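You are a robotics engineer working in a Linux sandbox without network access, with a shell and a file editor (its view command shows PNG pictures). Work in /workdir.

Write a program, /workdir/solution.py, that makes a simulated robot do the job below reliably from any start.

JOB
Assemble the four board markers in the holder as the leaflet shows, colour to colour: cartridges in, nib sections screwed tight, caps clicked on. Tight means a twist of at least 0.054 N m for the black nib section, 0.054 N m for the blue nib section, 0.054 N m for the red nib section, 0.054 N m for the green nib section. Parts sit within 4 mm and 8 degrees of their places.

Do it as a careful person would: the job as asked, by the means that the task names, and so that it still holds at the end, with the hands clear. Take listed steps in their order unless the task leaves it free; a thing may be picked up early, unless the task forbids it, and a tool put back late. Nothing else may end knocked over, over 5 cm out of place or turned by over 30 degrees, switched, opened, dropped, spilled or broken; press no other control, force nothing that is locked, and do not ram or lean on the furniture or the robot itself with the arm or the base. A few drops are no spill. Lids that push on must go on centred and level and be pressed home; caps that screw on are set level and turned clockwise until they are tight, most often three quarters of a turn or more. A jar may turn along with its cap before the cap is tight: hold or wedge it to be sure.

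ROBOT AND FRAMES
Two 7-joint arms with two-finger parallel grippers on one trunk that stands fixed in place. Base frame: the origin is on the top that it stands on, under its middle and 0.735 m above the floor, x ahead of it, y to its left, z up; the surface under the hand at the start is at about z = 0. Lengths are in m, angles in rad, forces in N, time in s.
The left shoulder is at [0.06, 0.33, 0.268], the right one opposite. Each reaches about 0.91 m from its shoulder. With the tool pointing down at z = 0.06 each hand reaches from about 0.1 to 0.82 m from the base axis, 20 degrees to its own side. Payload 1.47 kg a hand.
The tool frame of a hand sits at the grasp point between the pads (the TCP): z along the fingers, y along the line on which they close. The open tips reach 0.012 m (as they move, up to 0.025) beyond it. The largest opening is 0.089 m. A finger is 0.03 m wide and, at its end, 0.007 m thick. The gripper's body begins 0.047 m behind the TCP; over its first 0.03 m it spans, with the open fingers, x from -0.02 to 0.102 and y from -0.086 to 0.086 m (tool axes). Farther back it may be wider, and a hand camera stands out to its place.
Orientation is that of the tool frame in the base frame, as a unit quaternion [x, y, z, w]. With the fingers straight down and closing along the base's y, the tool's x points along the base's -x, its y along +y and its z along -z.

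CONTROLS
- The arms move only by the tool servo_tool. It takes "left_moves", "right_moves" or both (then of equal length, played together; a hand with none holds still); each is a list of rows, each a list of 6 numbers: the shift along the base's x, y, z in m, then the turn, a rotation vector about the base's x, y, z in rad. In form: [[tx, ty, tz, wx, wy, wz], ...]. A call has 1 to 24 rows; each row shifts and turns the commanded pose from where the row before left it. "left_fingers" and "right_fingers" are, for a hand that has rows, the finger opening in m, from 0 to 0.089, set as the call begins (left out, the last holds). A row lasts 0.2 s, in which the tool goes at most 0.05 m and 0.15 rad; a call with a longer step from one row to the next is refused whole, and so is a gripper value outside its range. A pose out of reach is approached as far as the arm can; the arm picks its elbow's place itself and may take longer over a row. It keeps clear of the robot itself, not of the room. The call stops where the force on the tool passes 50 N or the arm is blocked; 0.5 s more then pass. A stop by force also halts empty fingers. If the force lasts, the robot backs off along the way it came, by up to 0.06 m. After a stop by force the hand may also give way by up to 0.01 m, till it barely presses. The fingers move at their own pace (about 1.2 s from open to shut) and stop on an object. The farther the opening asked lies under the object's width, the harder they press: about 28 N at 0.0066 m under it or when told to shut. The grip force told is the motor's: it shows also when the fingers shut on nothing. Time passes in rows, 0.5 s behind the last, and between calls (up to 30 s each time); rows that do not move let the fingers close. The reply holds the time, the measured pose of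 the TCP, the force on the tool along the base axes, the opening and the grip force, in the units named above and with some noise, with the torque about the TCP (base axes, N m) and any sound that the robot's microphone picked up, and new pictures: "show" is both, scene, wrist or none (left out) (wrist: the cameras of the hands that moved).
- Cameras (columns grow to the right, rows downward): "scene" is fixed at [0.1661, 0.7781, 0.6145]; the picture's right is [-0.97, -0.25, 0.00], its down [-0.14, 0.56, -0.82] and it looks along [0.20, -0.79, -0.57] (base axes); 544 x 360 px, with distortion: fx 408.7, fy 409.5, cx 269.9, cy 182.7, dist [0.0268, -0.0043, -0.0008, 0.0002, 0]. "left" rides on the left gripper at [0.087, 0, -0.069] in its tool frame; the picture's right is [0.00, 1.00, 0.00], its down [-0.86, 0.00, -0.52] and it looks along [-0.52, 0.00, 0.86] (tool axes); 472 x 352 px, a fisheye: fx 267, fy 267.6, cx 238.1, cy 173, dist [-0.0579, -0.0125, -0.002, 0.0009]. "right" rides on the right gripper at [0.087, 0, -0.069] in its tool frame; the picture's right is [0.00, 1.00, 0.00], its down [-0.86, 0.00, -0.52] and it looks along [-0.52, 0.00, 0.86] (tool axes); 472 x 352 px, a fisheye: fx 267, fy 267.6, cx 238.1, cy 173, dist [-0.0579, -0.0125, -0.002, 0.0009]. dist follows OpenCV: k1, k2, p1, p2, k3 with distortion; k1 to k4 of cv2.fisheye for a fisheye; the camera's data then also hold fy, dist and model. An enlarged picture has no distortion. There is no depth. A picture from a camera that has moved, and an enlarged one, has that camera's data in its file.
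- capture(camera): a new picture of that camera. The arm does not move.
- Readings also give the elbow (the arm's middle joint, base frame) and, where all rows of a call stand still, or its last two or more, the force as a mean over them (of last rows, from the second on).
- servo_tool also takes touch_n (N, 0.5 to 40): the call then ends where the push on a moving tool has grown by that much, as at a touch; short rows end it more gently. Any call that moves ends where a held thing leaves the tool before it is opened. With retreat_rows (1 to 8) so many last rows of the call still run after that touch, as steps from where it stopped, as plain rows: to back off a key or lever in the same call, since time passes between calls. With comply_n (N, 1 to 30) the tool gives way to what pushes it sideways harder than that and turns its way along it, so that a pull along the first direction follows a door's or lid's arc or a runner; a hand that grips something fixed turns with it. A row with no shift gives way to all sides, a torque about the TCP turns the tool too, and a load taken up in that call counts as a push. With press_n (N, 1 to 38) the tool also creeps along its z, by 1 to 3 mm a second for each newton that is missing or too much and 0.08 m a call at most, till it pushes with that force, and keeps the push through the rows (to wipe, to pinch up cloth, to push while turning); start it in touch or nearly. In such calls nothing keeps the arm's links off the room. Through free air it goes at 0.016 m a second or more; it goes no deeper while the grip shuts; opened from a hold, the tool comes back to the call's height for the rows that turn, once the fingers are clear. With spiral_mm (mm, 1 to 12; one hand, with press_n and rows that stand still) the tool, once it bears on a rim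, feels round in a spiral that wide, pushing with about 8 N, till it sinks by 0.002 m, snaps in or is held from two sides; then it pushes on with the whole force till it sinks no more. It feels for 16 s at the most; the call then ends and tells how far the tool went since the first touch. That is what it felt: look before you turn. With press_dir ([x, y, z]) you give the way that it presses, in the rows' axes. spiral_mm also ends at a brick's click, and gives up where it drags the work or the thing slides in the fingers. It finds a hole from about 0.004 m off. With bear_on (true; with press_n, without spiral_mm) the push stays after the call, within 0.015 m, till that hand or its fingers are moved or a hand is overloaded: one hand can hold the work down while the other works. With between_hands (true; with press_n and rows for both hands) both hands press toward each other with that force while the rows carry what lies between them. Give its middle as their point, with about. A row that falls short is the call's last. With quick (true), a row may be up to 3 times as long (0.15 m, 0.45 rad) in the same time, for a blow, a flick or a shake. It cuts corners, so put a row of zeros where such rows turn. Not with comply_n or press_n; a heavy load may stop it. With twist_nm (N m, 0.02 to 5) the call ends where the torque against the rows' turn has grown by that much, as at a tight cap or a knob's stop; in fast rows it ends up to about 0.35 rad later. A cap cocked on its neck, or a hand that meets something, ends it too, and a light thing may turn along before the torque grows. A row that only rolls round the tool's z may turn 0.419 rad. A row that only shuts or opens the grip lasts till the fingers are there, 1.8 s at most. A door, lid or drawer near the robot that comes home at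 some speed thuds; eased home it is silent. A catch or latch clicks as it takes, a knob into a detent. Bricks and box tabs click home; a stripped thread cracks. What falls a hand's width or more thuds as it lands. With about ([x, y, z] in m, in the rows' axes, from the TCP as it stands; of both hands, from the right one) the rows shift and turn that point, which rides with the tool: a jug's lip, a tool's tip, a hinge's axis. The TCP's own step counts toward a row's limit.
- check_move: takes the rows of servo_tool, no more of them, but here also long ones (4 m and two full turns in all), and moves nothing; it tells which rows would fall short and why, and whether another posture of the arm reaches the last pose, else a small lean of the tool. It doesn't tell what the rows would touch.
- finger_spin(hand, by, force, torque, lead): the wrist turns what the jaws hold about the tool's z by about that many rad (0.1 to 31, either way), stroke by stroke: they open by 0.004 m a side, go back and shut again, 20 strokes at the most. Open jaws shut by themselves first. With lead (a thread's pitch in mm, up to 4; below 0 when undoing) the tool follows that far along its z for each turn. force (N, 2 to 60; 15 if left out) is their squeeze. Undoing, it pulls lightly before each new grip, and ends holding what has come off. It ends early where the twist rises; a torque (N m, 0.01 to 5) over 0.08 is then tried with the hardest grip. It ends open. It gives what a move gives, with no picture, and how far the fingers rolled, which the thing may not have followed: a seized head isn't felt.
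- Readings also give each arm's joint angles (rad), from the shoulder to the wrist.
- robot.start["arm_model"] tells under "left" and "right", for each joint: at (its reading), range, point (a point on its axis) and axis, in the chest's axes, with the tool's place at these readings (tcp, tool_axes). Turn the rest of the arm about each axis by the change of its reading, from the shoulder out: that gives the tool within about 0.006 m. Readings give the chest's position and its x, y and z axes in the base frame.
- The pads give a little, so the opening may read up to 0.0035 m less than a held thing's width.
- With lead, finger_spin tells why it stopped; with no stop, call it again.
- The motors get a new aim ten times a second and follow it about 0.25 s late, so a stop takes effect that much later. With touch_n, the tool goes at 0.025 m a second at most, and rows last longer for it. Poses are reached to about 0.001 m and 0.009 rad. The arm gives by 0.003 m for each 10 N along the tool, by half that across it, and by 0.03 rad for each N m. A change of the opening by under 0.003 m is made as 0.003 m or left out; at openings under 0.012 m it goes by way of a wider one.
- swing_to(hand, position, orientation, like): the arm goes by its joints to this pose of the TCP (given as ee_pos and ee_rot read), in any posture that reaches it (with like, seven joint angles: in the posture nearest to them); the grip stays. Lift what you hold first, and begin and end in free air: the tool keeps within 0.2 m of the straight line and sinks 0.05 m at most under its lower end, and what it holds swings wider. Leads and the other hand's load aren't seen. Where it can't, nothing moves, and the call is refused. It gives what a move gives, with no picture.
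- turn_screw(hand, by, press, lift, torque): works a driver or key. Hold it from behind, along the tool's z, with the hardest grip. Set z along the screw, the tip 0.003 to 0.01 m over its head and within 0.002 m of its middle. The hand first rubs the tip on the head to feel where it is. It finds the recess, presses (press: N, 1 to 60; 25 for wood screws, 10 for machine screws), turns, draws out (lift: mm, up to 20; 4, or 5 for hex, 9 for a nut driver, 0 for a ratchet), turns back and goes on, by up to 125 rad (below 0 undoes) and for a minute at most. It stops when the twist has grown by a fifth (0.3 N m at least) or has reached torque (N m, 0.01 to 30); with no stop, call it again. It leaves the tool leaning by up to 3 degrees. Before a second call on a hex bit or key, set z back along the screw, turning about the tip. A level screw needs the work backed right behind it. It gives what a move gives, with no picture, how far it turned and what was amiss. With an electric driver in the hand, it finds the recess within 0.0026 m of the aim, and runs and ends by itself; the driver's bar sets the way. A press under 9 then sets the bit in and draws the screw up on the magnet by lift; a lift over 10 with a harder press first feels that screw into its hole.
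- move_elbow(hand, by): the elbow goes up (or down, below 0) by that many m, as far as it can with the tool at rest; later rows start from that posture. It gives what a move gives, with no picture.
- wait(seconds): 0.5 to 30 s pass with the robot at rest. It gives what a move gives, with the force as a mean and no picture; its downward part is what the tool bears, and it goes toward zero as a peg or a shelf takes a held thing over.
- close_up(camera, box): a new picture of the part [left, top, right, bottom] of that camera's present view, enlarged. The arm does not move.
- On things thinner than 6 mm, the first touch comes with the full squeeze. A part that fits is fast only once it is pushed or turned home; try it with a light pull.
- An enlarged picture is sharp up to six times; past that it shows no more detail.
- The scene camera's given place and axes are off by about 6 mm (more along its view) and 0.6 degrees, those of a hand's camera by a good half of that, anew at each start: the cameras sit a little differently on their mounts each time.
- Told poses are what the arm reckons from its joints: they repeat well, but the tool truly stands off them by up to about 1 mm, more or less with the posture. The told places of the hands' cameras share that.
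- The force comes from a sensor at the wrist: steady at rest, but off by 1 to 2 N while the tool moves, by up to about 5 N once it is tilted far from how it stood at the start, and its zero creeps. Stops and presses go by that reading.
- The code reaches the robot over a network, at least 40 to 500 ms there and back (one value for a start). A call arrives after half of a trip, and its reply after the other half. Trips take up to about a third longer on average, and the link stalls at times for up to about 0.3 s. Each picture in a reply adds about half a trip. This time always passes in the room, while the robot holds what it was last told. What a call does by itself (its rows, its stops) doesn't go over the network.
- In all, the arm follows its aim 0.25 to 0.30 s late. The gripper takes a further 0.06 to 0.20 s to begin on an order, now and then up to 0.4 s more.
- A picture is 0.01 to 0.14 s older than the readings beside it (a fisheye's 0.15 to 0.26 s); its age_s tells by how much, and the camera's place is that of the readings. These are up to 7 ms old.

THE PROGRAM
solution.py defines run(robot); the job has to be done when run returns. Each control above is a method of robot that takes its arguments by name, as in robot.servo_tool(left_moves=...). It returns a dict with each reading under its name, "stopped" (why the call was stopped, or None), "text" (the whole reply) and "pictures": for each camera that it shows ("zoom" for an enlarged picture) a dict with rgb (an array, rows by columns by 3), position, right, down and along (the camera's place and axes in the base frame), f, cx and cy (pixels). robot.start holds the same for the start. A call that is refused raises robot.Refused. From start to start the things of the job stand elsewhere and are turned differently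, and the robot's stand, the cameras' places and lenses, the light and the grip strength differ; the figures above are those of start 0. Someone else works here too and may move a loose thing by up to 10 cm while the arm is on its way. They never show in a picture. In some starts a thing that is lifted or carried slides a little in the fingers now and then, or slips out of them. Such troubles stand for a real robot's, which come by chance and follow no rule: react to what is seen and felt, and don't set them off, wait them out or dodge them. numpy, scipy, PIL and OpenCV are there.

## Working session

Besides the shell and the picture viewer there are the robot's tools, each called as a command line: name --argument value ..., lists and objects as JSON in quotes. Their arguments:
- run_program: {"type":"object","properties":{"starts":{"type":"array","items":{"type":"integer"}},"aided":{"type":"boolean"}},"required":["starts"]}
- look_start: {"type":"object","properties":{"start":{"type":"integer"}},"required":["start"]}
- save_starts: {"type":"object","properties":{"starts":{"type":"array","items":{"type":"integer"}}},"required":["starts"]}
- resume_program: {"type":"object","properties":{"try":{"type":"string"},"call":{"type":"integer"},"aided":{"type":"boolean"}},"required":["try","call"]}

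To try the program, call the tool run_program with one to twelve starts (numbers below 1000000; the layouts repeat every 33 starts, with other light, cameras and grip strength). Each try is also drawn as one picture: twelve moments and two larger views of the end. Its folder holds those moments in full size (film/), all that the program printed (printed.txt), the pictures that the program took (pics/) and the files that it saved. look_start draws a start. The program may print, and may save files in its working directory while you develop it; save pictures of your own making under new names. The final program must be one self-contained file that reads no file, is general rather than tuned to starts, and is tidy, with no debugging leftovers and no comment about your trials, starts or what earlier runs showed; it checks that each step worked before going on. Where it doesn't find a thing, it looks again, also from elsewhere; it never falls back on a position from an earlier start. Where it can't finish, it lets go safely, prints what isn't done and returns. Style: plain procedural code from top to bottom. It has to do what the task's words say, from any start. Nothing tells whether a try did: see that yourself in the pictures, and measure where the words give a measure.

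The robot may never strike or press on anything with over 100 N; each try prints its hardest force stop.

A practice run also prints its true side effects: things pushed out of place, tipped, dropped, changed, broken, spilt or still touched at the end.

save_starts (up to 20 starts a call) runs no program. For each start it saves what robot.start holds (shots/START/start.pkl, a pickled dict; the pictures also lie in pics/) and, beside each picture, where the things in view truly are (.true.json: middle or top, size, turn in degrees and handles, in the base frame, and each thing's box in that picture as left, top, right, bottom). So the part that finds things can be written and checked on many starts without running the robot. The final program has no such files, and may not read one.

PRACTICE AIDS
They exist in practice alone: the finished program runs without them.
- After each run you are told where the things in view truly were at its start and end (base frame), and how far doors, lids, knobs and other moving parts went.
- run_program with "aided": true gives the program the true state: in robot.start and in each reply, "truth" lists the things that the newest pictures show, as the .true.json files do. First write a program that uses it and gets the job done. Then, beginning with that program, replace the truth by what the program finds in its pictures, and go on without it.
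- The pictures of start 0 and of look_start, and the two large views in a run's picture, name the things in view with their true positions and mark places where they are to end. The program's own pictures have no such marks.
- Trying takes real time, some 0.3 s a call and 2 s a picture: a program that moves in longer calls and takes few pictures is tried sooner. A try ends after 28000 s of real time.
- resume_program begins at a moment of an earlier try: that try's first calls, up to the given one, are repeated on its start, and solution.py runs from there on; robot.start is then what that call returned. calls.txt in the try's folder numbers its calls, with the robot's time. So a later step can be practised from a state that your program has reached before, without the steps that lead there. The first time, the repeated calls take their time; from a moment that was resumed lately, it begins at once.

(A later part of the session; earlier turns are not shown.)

```bash
cd /workdir; ls runs; ls runs/031_start7 runs/025*; cat runs/025*/printed.txt | head -80; cat dev/xlib.py
```

```text
002_start1
004_start10
005_start10
006_start1
007_start1
008_start1
009_start1
010_start1
011_start1
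012_start1
013_start1
014_start1
015_start1
016_start1
017_start1
018_start1
019_start1
020_start1
021_start1
022_start1
023_start1
024_start1
025_start1
026_start1
027_start0
028_start13
028_start14
028_start18
028_start2
028_start23
028_start24
028_start26
028_start3
028_start30
028_start31
028_start5
028_start9
029_start5
030_start19
030_start25
030_start30
030_start5
031_start1
031_start10
031_start11
031_start12
031_start4
031_start6
031_start7
031_start8
runs/025_start1:
calls.txt
film
film.png
pics
printed.txt
solution.py

runs/031_start7:
calls.txt
data.pkl
film
film.png
pics
printed.txt
solution.py
15 0.05 turn -2 barrel 1.0 rel 69.0 tilt 2 [-0.5, 0.0, 14.4] [0.0, 0.2, 1.6] -0.01 -0.01 [0.3712 0.1484 0.1428] [0.3709 0.1481 0.143 ] 0.0164 stopped in row 3 (left hand): the torque grew by the amount 
15 0.07 turn -5 barrel -2.0 rel 69.0 tilt 2 [-0.8, 0.1, 15.9] [-0.8, 0.2, 1.8] -0.02 -0.02 [0.371  0.1482 0.1434] [0.3706 0.148  0.1434] 0.0164 stopped in row 3 (left hand): the torque grew by the amount 
22 0.07 turn -2 barrel -2.0 rel 69.0 tilt 2 [-1.4, 0.3, 21.8] [-0.7, 0.3, 2.7] -0.01 -0.01 [0.3718 0.1479 0.1418] [0.3712 0.1487 0.1424] 0.0164 stopped in row 3 (left hand): the torque grew by the amount 
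22 0.1 turn -3 barrel -2.0 rel 69.0 tilt 2 [-1.3, 0.9, 21.7] [-1.0, 0.5, 2.7] -0.01 0.0 [0.3727 0.148  0.1419] [0.3724 0.1484 0.1423] 0.0164 stopped in row 3 (left hand): the torque grew by the amount 
30 0.07 turn -2 barrel -1.0 rel 69.0 tilt 3 [-2.6, -0.4, 30.9] [-1.8, 0.8, 3.8] -0.02 0.0 [0.3737 0.1463 0.1418] [0.3729 0.147  0.1426] 0.0164 stopped in row 2 (left hand): the torque grew by the amount 
30 0.1 turn -4 barrel -4.0 rel 69.0 tilt 3 [-2.8, 1.4, 30.2] [-2.0, 0.8, 3.7] 0.0 -0.01 [0.373  0.1466 0.1416] [0.3723 0.1476 0.1425] 0.0164 stopped in row 3 (left hand): the torque grew by the amount 
30 0.13 turn -29 barrel -26.0 rel 69.0 tilt 3 [-3.5, 0.7, 30.9] [-1.5, 0.8, 3.2] -0.01 -0.03 [0.3739 0.1464 0.1416] [0.3733 0.147  0.1422] 0.0164 stopped in row 9 (left hand): the torque grew by the amount 
37 0.1 turn -4 barrel -4.0 rel 69.0 tilt 3 [-4.4, 1.7, 37.0] [-2.4, 1.3, 4.5] -0.04 0.0 [0.3741 0.1466 0.1416] [0.3735 0.1467 0.1421] 0.0164 stopped in row 3 (left hand): the torque grew by the amount 
37 0.13 turn -14 barrel -12.0 rel 69.0 tilt 3 [-4.7, 1.8, 37.4] [-2.1, 1.3, 4.0] -0.01 -0.01 [0.374  0.1466 0.1416] [0.3735 0.1471 0.1423] 0.0164 stopped in row 5 (left hand): the torque grew by the amount 
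37 0.16 turn -38 barrel -31.0 rel 69.0 tilt 3 [-4.8, 2.2, 37.7] [-1.7, 1.1, 3.9] -0.01 0.0 [0.3737 0.1472 0.1416] [0.3737 0.1485 0.1419] 0.0164 stopped in row 11 (left hand): the torque grew by the amount
37 0.2 turn -57 barrel -48.0 rel 69.0 tilt 5 [-4.3, 2.9, 37.0] [-3.3, 2.8, 36.0] 0.01 0.01 [0.3744 0.1463 0.1416] [0.3754 0.1461 0.1412] 0.0164 
import numpy as np, cv2, pickle, time
from scipy.spatial.transform import Rotation as Rot
np.set_printoptions(precision=4, suppress=True, linewidth=160)
S={}
def init(robot):
    S['r']=robot; S['last']=robot.start; S['n']=0
def pose(h):
    l=S['last']; return np.array(l[h+'_ee_pos']), Rot.from_quat(l[h+'_ee_rot']).as_matrix()
def call(name,**k):
    r=getattr(S['r'],name)(**k)
    if 'left_ee_pos' in r: S['last']=r
    return r
def frame(z,x):
    z=np.array(z,float); z/=np.linalg.norm(z); x=np.array(x,float); x=x-z*(x@z); x/=np.linalg.norm(x)
    return np.column_stack([x,np.cross(z,x),z])
def down(a_deg):
    a=np.radians(a_deg); return frame([0,0,-1],[np.cos(a),np.sin(a),0])
def rep(h,r,tag=''):
    print(tag,'t',r['t'],np.array(r[h+'_ee_pos']),'F',r[h+'_ft_force'],'T',r[h+'_wrist_torque'],'w',r[h+'_grip_width'],r[h+'_grasp_force'],'stop',(r['stopped'] or '')[:50])
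    ex=[l for l in r['text'].split('\n') if not l.startswith(('left_','right_','chest','t:','left joints','right joints','stopped in row'))]
    if ex: print('    ',' | '.join(ex)[:600])
def go(h,p=None,R=None,w=None,step=0.045,astep=0.14,**k):
    p0,R0=pose(h)
    p=p0 if p is None else np.array(p,float); R=R0 if R is None else R
    d=p-p0; rv=Rot.from_matrix(R@R0.T).as_rotvec()
    n=int(max(1,np.ceil(np.linalg.norm(d)/step),np.ceil(np.linalg.norm(rv)/astep)))
    row=list(map(float,np.r_[d,rv]/n))
    while n>0:
        m=min(n,24); n-=m
        a={h+'_moves':[row]*m}
        if w is not None: a[h+'_fingers']=w
        r=call('servo_tool',**a,**k)
        if r['stopped']: break
    return r
def rel(h,d,n=1,w=None,rv=(0,0,0),**k):
    a={h+'_moves':[list(map(float,np.r_[d,rv]/n))]*n}
    if w is not None: a[h+'_fingers']=w
    return call('servo_tool',**a,**k)
def grip(h,w): return rel(h,[0,0,0],w=w)
def snap(cam,name,box=None):
    r=S['r'].capture(camera=cam) if box is None else S['r'].close_up(camera=cam,box=[int(b) for b in box])
    p=r['pictures'][cam if box is None else 'zoom']
    cv2.imwrite(name+'.png',p['rgb'][:,:,::-1])
    pickle.dump({'pic':p,'last':{k:v for k,v in S['last'].items() if k!='pictures'},'truth':r.get('truth')},open(name+'.pkl','wb'))
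    return r
def truth(r=None):
    return {t['name']:t for t in (r or S['r'].start).get('truth',[])}
def joints(h): return np.array(S['last'][h+'_joint angles'])
def simple_q(h,p,R):
    q=inverse(h,np.array(p,float),R); f=forward(h,q)
    m=np.minimum(q-Q_LO,Q_HI-q)
    c=(np.maximum(0,0.8-m)**2).sum(1)*3-f['elbow'][:,2]*3+0.1*np.abs(q[:,2])+0.1*np.abs(q[:,4])
    return q[np.argmin(c)]
def swing(h,p,R,q=None):
    q=simple_q(h,p,R) if q is None else q
    r=call('swing_to',hand=h,position=list(map(float,p)),orientation=list(map(float,Rot.from_matrix(R).as_quat())),like=list(map(float,q)))
    if 0: print('swing',h,q,'got',joints(h),'dp',pose(h)[0]-p,'t',r['t'])
    return r
CAMP=np.array([0.087,0,-0.069]); CAMA=np.array([-0.518,0,0.8555])
def look_pose(target,along,up,dist):
    # tool pose whose camera looks along 'along' at target; 'up' ~ tool x
    C=frame(along,up); a=np.arctan2(0.518,0.8555)
    R=C@Rot.from_rotvec([0,a,0]).as_matrix()
    return np.array(target)-C[:,2]*dist-R@CAMP,R
def fish(p,X):
    d=np.array(X)-p['position']; x,y,z=d@p['right'],d@p['down'],d@p['along']
    r=np.hypot(x,y); th=np.arctan2(r,z); k=p['dist']; td=th*(1+k[0]*th**2+k[1]*th**4+k[2]*th**6+k[3]*th**8)
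    return np.array([p['cx']+p['f']*td*x/r,p['cy']+p['fy']*td*y/r])
def zoom(h,name,X,half):
    p=S['r'].capture(camera=h)['pictures'][h]; u=fish(p,X); s=half*267/np.linalg.norm(np.array(X)-p['position'])
    return snap(h,name,[u[0]-s,u[1]-s,u[0]+s,u[1]+s])
def uni(deg,el=0):
    a,e=np.radians([deg,el]); return np.array([np.cos(a)*np.cos(e),np.sin(a)*np.cos(e),np.sin(e)])
def tr(h,*names):
    T=truth(S['r'].capture(camera=h))
    print('   TRUE',[(n,T[n]['centre'],T[n]['yaw'],T[n]['tilt'],T[n]['foot_top_z']) for n in names if n in T])
def swings(h,p,R,n=3):
    q1=simple_q(h,p,R); q0=joints(h)
    for i in range(1,n):
        q=q0+(q1-q0)*i/n; f=forward(h,q); print('via',f['p'][0]); swing(h,f['p'][0],f['R'][0],q)
    swing(h,p,R,q1)
```

View /workdir/start0/pics/000_scene.png

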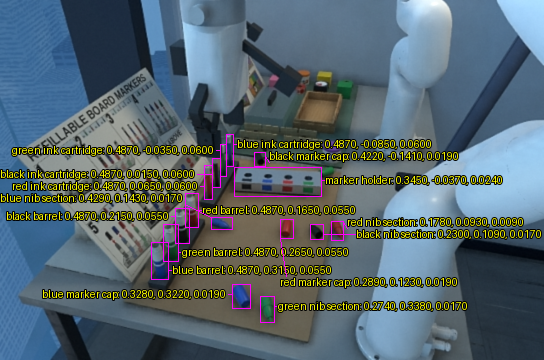

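View /workdir/tmp/lay.png

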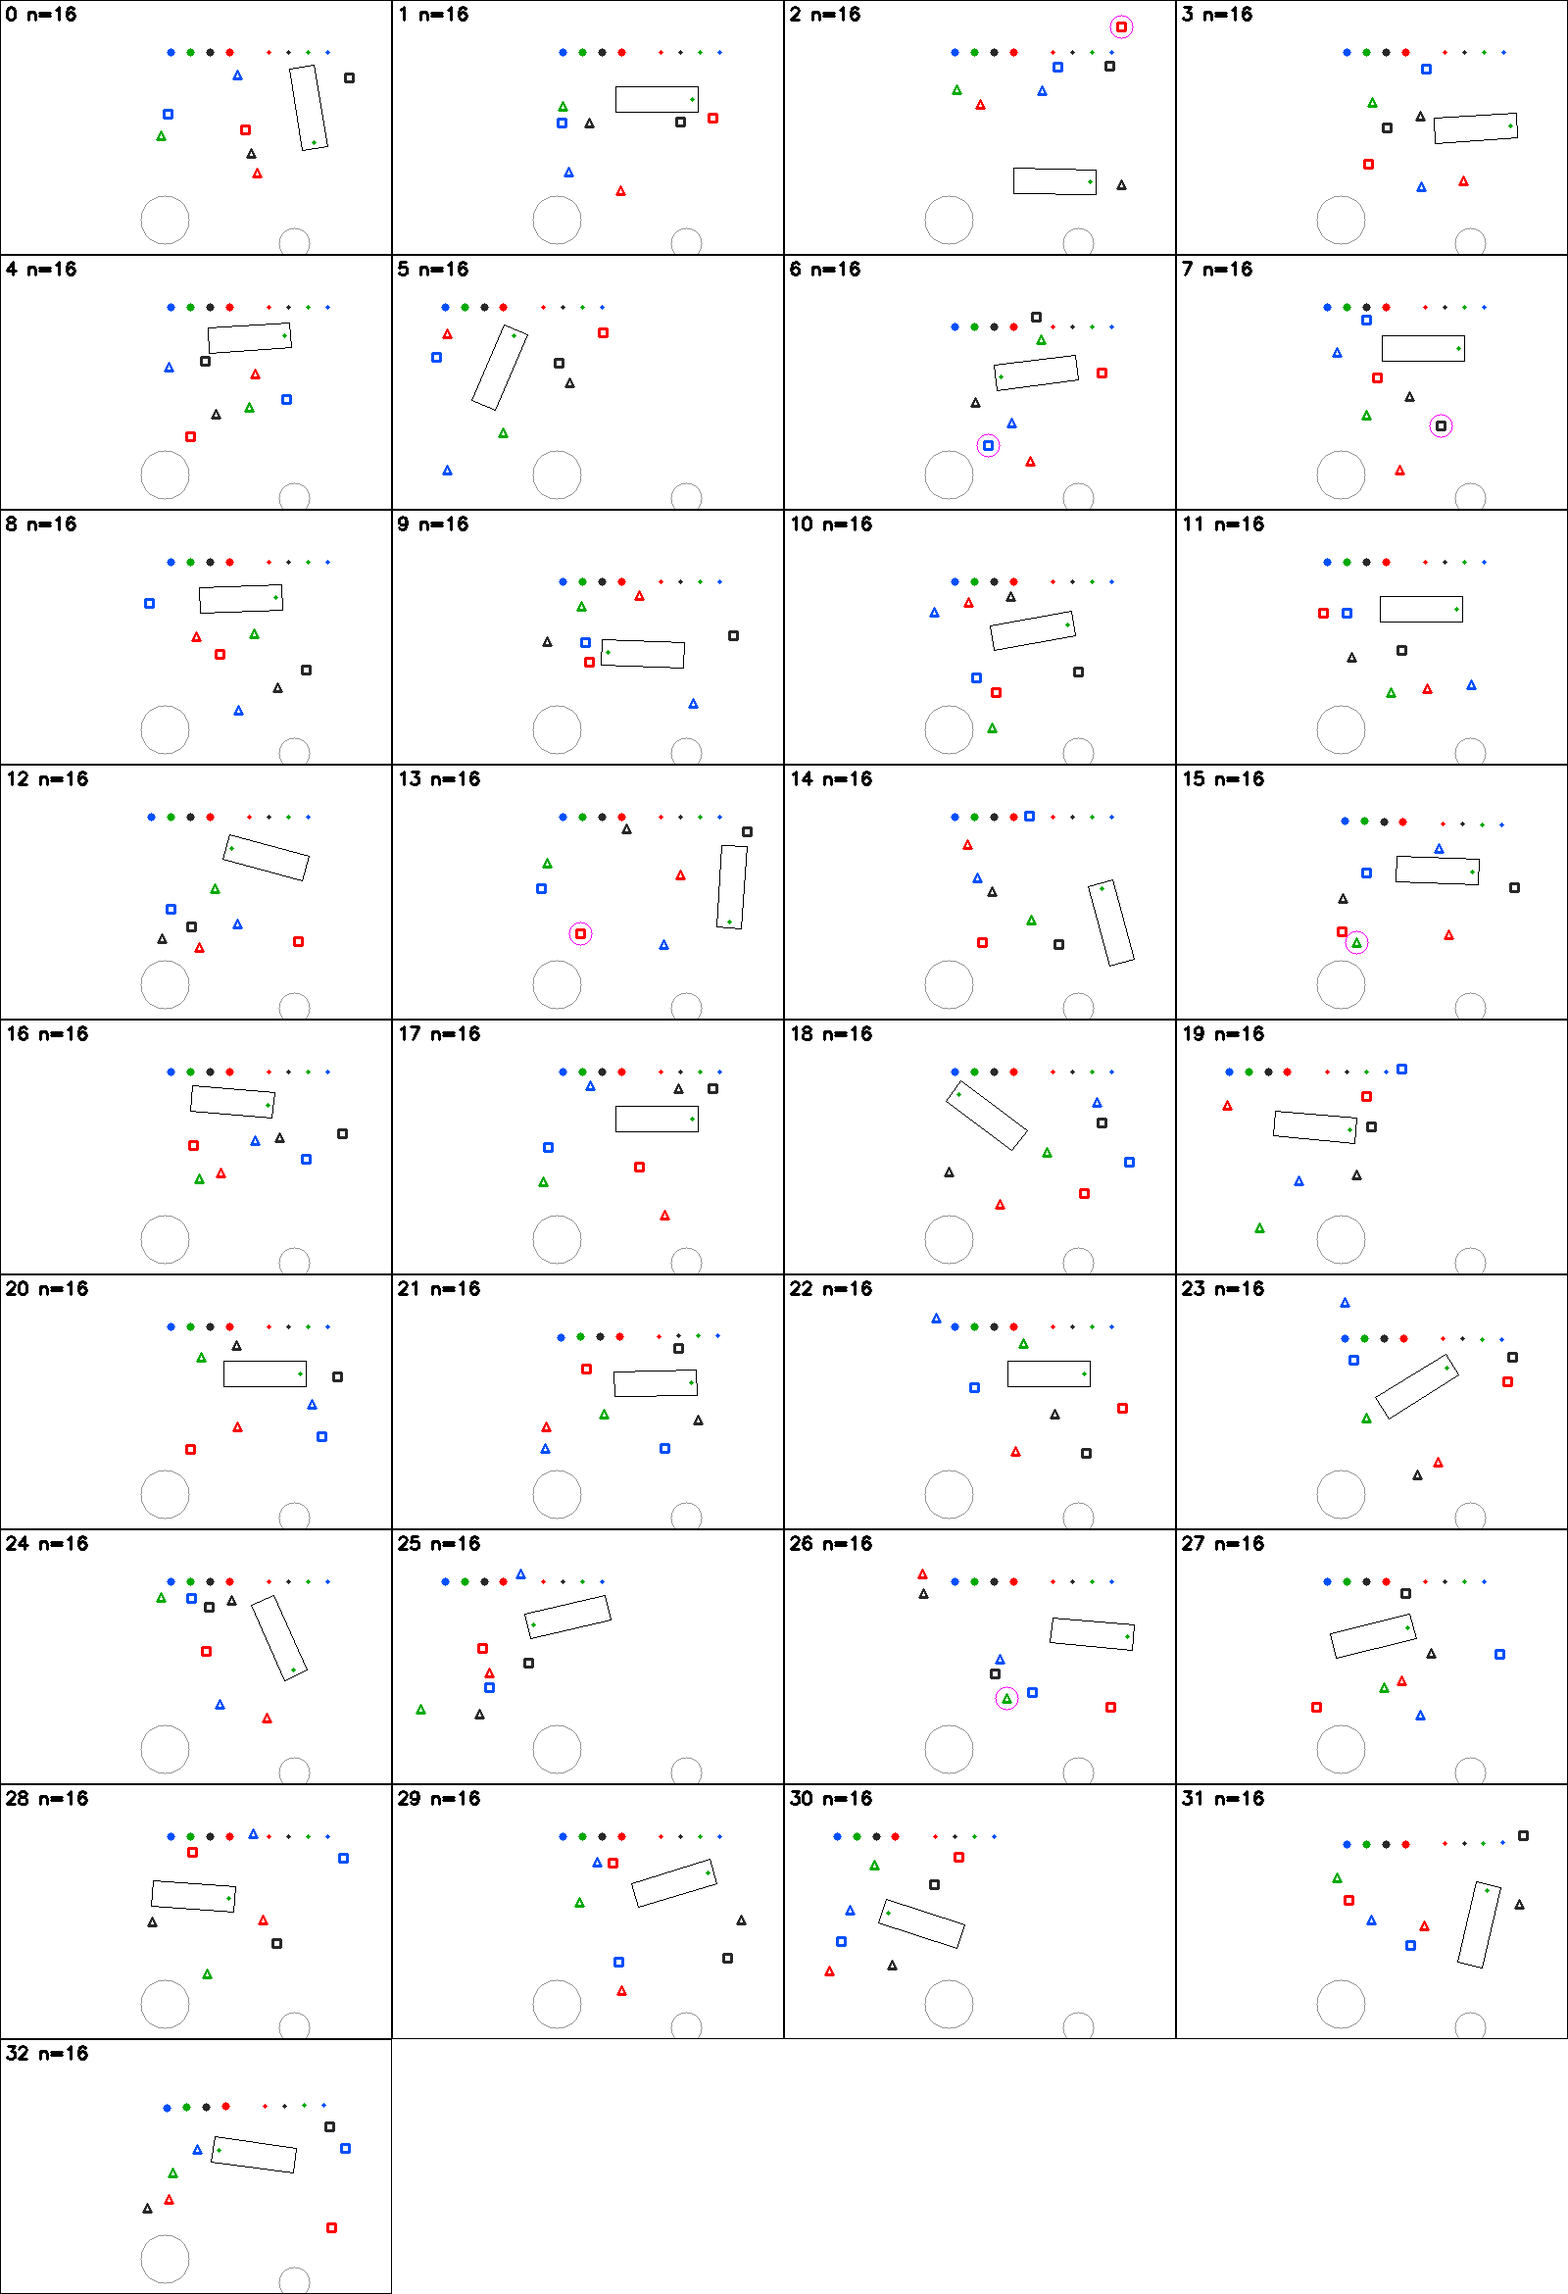

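```bash
cd /workdir; for r in 024 025 026; do echo == $r; sed -n '/^def run/,$p' runs/${r}_start1/solution.py; done; cat runs/024_start1/printed.txt | cut -c1-260; cat runs/026_start1/printed.txt | cut -c1-420 | head -30
```

```text
== 024
def run(robot):
    init(robot); h='left'
    p0=np.array([0.367,0.15,0.133]); tot=0
    for i in range(19):
        go(h,p0,w=0.026)
        rel(h,[0,0,0],rv=(0,0,0.7 if i==0 else 1.4),n=4)
        go(h,p0); grip(h,0.012)
        F=4 if i<2 else 10 if i<12 else 16 if i<16 else 22
        r=rel(h,[0,0,0],n=6,press_n=F); f=r['left_ft_force']; z0=pose(h)[0][2]
        y0=pose(h)[1]
        r=rel(h,[0,0,0],rv=(0,0,-1.4),n=10,press_n=F)
        a=Rot.from_matrix(pose(h)[1]@y0.T).as_rotvec()[2]; tot+=a
        T=truth(robot.capture(camera=h))
        b=T['black barrel']['yaw']; nb=T['black nib section']['yaw']
        print('%.2f'%tot,F,f,r['left_ft_force'],r['left_wrist_torque'][2],'z %.4f %.4f'%(z0,pose(h)[0][2]),b,(nb-b)%360,T['black barrel']['tilt'],T['black nib section']['foot_top_z'])
        p0[2]-=0.0003
        grip(h,0.026)
== 025
def run(robot):
    init(robot); h='left'
    p0=np.array([0.3675,0.15,0.1445]); tot=0
    go(h,p0,w=0.026)
    for F,tw in ((15,0.05),(15,0.07),(22,0.07),(22,0.1),(30,0.07),(30,0.1),(30,0.13),(37,0.1),(37,0.13),(37,0.16),(37,0.2)):
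        go(h,p0,down(40),w=0.026)
        go(h,p0); grip(h,0.008)
        r=rel(h,[0,0,0],n=10,press_n=F); f=r['left_ft_force']; z0=pose(h)[0]; t0=r['left_wrist_torque'][2]
        T=truth(robot.capture(camera=h)); b0=T['black barrel']['yaw']
        y0=pose(h)[1]
        r=rel(h,[0,0,0],rv=(0,0,-1.0),n=14,press_n=F,twist_nm=tw)
        a=Rot.from_matrix(pose(h)[1]@y0.T).as_rotvec()[2]
        T=truth(robot.capture(camera=h))
        b=T['black barrel']['yaw']; nb=T['black nib section']['yaw']
        print(F,tw,'turn %.0f'%np.degrees(a),'barrel',(b-b0+180)%360-180,'rel',(nb-b)%360,'tilt',T['black barrel']['tilt'],f,r['left_ft_force'],t0,r['left_wrist_torque'][2],z0,pose(h)[0],r['left_grip_width'],(r['stopped'] or '')[:60])
        grip(h,0.026)
== 026
def run(robot):
    init(robot); h='left'
    swing(h,[0.33,0.2,0.25],down(0))
    snap(h,'f0'); snap(h,'f1',[60,170,240,350]); snap(h,'f2',[236,170,416,350])
    grip(h,0.036); snap(h,'f3'); snap(h,'f4',[158,130,318,290])
    grip(h,0.0); snap(h,'f5',[178,130,298,250])
    grip(h,0.036)
    go(h,[0.487,0.215,0.16],down(180+90)); go(h,[0.487,0.215,0.095],step=0.02); grip(h,0.012); rel(h,[0,0,0.11],n=4)
    go(h,[0.367,0.15,0.205]); go(h,[0.367,0.15,0.135],step=0.02)
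    tr(h,'black barrel'); zoom(h,'g0',[0.367,0.15,0.045],0.025)
    for d in ((0,0),(0.6,0),(1,0),(1.5,0),(2,0),(-0.6,0),(-1,0),(-1.5,0),(-2,0),(0,0.6),(0,1),(0,1.5),(0,2),(0,-0.6),(0,-1),(0,-1.5),(0,-2)):
        p=np.array([0.367,0.15,0.131])+np.r_[d,0]/1000
        go(h,p); go(h,p)
        r=rel(h,[0,0,-0.014],n=7,touch_n=3)
        print(d,pose(h)[0],r['left_ft_force'],bool(r['stopped']))
        go(h,p)
    tr(h,'black barrel','marker holder')
    for d in ((2,0),(0,3),(-3,-2)):
        p=np.array([0.367,0.15,0.131])+np.r_[d,0]/1000
        go(h,p); r=rel(h,[0,0,-0.014],n=7,touch_n=2)
        r=rel(h,[0,0,0],n=4,press_n=4,spiral_mm=5); rep(h,r,'spiral'); tr(h,'black barrel','marker holder')
        q=pose(h)[0]; q[2]=0.131; go(h,q)
-1.40 4 [-0.3, 0.1, 4.1] [-0.2, -0.1, 3.6] 0.01 z 0.1328 0.1324 -88.0 353.0 0 [0.105, 0.151]
-2.80 4 [0.0, -0.1, 2.8] [-0.8, 0.5, 5.1] 0.0 z 0.1321 0.1315 -91.0 276.0 0 [0.104, 0.15]
-4.20 10 [-0.8, 1.1, 9.4] [-1.5, 0.5, 10.9] 0.0 z 0.1323 0.1318 -95.0 200.0 2 [0.103, 0.15]
-5.60 10 [-1.0, 1.1, 9.2] [-0.7, -0.6, 10.1] -0.01 z 0.1325 0.1317 -99.0 123.0 2 [0.103, 0.149]
-7.00 10 [-0.8, 1.0, 9.2] [-1.1, -0.6, 10.6] -0.01 z 0.1310 0.1304 -104.0 48.0 2 [0.102, 0.149]
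-8.40 10 [-1.1, 0.8, 9.6] [-0.8, -0.1, 10.7] 0.0 z 0.1316 0.1309 -107.0 331.0 1 [0.102, 0.149]
-9.80 10 [-0.9, 0.6, 9.5] [-1.3, -0.3, 10.4] 0.0 z 0.1310 0.1304 -110.0 253.0 2 [0.101, 0.148]
-11.19 10 [-0.9, 0.7, 9.6] [-0.8, 0.0, 8.5] 0.0 z 0.1305 0.1301 -113.0 176.0 2 [0.101, 0.148]
-12.59 10 [-1.6, 1.0, 9.9] [-1.4, -0.4, 9.3] 0.0 z 0.1309 0.1305 -116.0 99.0 1 [0.101, 0.147]
-13.98 10 [-1.0, 0.7, 9.8] [-1.5, 0.2, 11.0] 0.0 z 0.1299 0.1292 -119.0 22.0 1 [0.1, 0.147]
-15.38 10 [-0.9, 0.4, 10.1] [-1.0, -0.5, 9.6] 0.0 z 0.1301 0.1295 -123.0 306.0 1 [0.1, 0.146]
-16.77 10 [-2.9, 0.5, 9.9] [-2.2, -0.2, 11.2] -0.01 z 0.1291 0.1286 -127.0 230.0 2 [0.099, 0.146]
-18.17 16 [-1.2, 1.6, 15.0] [-2.4, -1.5, 16.1] -0.01 z 0.1294 0.1286 -132.0 153.0 3 [0.099, 0.146]
-19.57 16 [-1.9, 0.8, 15.0] [-2.4, -1.3, 16.1] 0.01 z 0.1284 0.1274 -141.0 82.0 3 [0.098, 0.145]
-20.97 16 [-2.3, 0.4, 15.4] [-1.8, 0.0, 16.0] 0.03 z 0.1285 0.1278 156.0 69.0 3 [0.098, 0.145]
-22.37 16 [-2.2, 1.3, 16.4] [-2.7, 0.7, 16.5] 0.02 z 0.1283 0.1280 76.0 69.0 3 [0.098, 0.145]
-23.77 22 [-2.6, 1.4, 20.9] [-2.8, -0.6, 20.9] 0.02 z 0.1275 0.1247 9.0 68.0 3 [0.098, 0.145]
-25.16 22 [-2.2, 1.7, 20.7] [-4.9, 1.8, 23.8] 0.09 z 0.1265 0.1228 -52.0 69.0 3 [0.099, 0.145]
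-26.56 22 [-2.2, 2.1, 22.1] [-3.4, 0.0, 20.7] 0.08 z 0.1272 0.1230 -111.0 69.0 3 [0.098, 0.146]
   TRUE [('black barrel', [0.367, 0.151, 0.095], -90.0, 0, [0.048, 0.141])]
(0, 0) [0.3672 0.1492 0.1257] [-0.2, -0.7, 0.8] True
(0.6, 0) [0.3682 0.1502 0.1265] [-0.2, -0.3, 0.8] True
(1, 0) [0.3683 0.1503 0.1267] [-0.1, -0.5, 0.5] True
(1.5, 0) [0.3675 0.1494 0.126 ] [-0.2, -0.4, 0.5] True
(2, 0) [0.3684 0.1501 0.1266] [-0.7, -0.3, 0.4] True
(-0.6, 0) [0.3657 0.1503 0.1261] [0.7, -0.7, 0.3] True
(-1, 0) [0.3665 0.1495 0.1181] [0.2, -0.2, 0.5] False
(-1.5, 0) [0.3661 0.1498 0.1172] [0.4, 0.1, 0.0] False
(-2, 0) [0.3655 0.1494 0.1177] [2.3, -0.2, 0.8] False
(0, 0.6) [0.3665 0.1506 0.1264] [-0.1, 0.0, 0.2] True
(0, 1) [0.3671 0.1501 0.1267] [-0.1, -0.2, 0.4] True
(0, 1.5) [0.3673 0.1516 0.1267] [-0.3, 0.0, 0.3] True
(0, 2) [0.367  0.1514 0.1265] [-0.1, -0.6, 0.7] True
(0, -0.6) [0.3663 0.1492 0.1256] [0.1, 0.4, 0.6] True
(0, -1) [0.367  0.1488 0.1262] [-0.3, 0.3, 0.5] True
(0, -1.5) [0.3664 0.1492 0.1256] [-0.1, 0.5, 0.1] True
(0, -2) [0.3674 0.1483 0.127 ] [-0.3, 0.4, 0.9] True
   TRUE [('black barrel', [0.367, 0.148, 0.09], -90.0, 1, [0.044, 0.137]), ('marker holder', [0.366, 0.075, 0.024], -90.0, 0, [0.008, 0.04])]
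spiral t 97.5 [0.3664 0.15   0.1014] F [-0.3, -0.4, 1.0] T [0.05, 0.04, 0.01] w 0.0196 27.9 stop stopped in row 4 (left hand): it sank and bears ag
     the left tool went since the first touch: [-0.0027, -0.0003, -0.0259]
   TRUE [('black barrel', [0.366, 0.151, 0.061], -90.0, 1, [0.014, 0.107]), ('marker holder', [0.366, 0.075, 0.024], -90.0, 0, [0.008, 0.04])]
spiral t 108.1 [0.3671 0.1499 0.1013] F [0.0, 0.1, 0.8] T [-0.02, 0.04, 0.0] w 0.0196 28.1 stop stopped in row 4 (left hand): it sank and bears ag
     the left tool went since the first touch: [-0.0007, -0.003, -0.026]
   TRUE [('black barrel', [0.367, 0.151, 0.061], -90.0, 1, [0.014, 0.107]), ('marker holder', [0.366, 0.075, 0.024], -90.0, 0, [0.008, 0.04])]
spiral t 120.3 [0.3669 0.1509 0.1015] F [-0.2, 0.0, 1.4] T [-0.05, 0.06, 0.0] w 0.0196 28.5 stop stopped in row 4 (left hand): it sank and bears ag
     the left tool went since the first touch: [0.0018, 0.0031, -0.0255]
   TRUE [('black barrel', [0.366, 0.151, 0.061], -89.0, 2, [0.014, 0.108]), ('marker holder', [0.366, 0.075, 0.024], -90.0, 0, [0.008, 0.04])]
```

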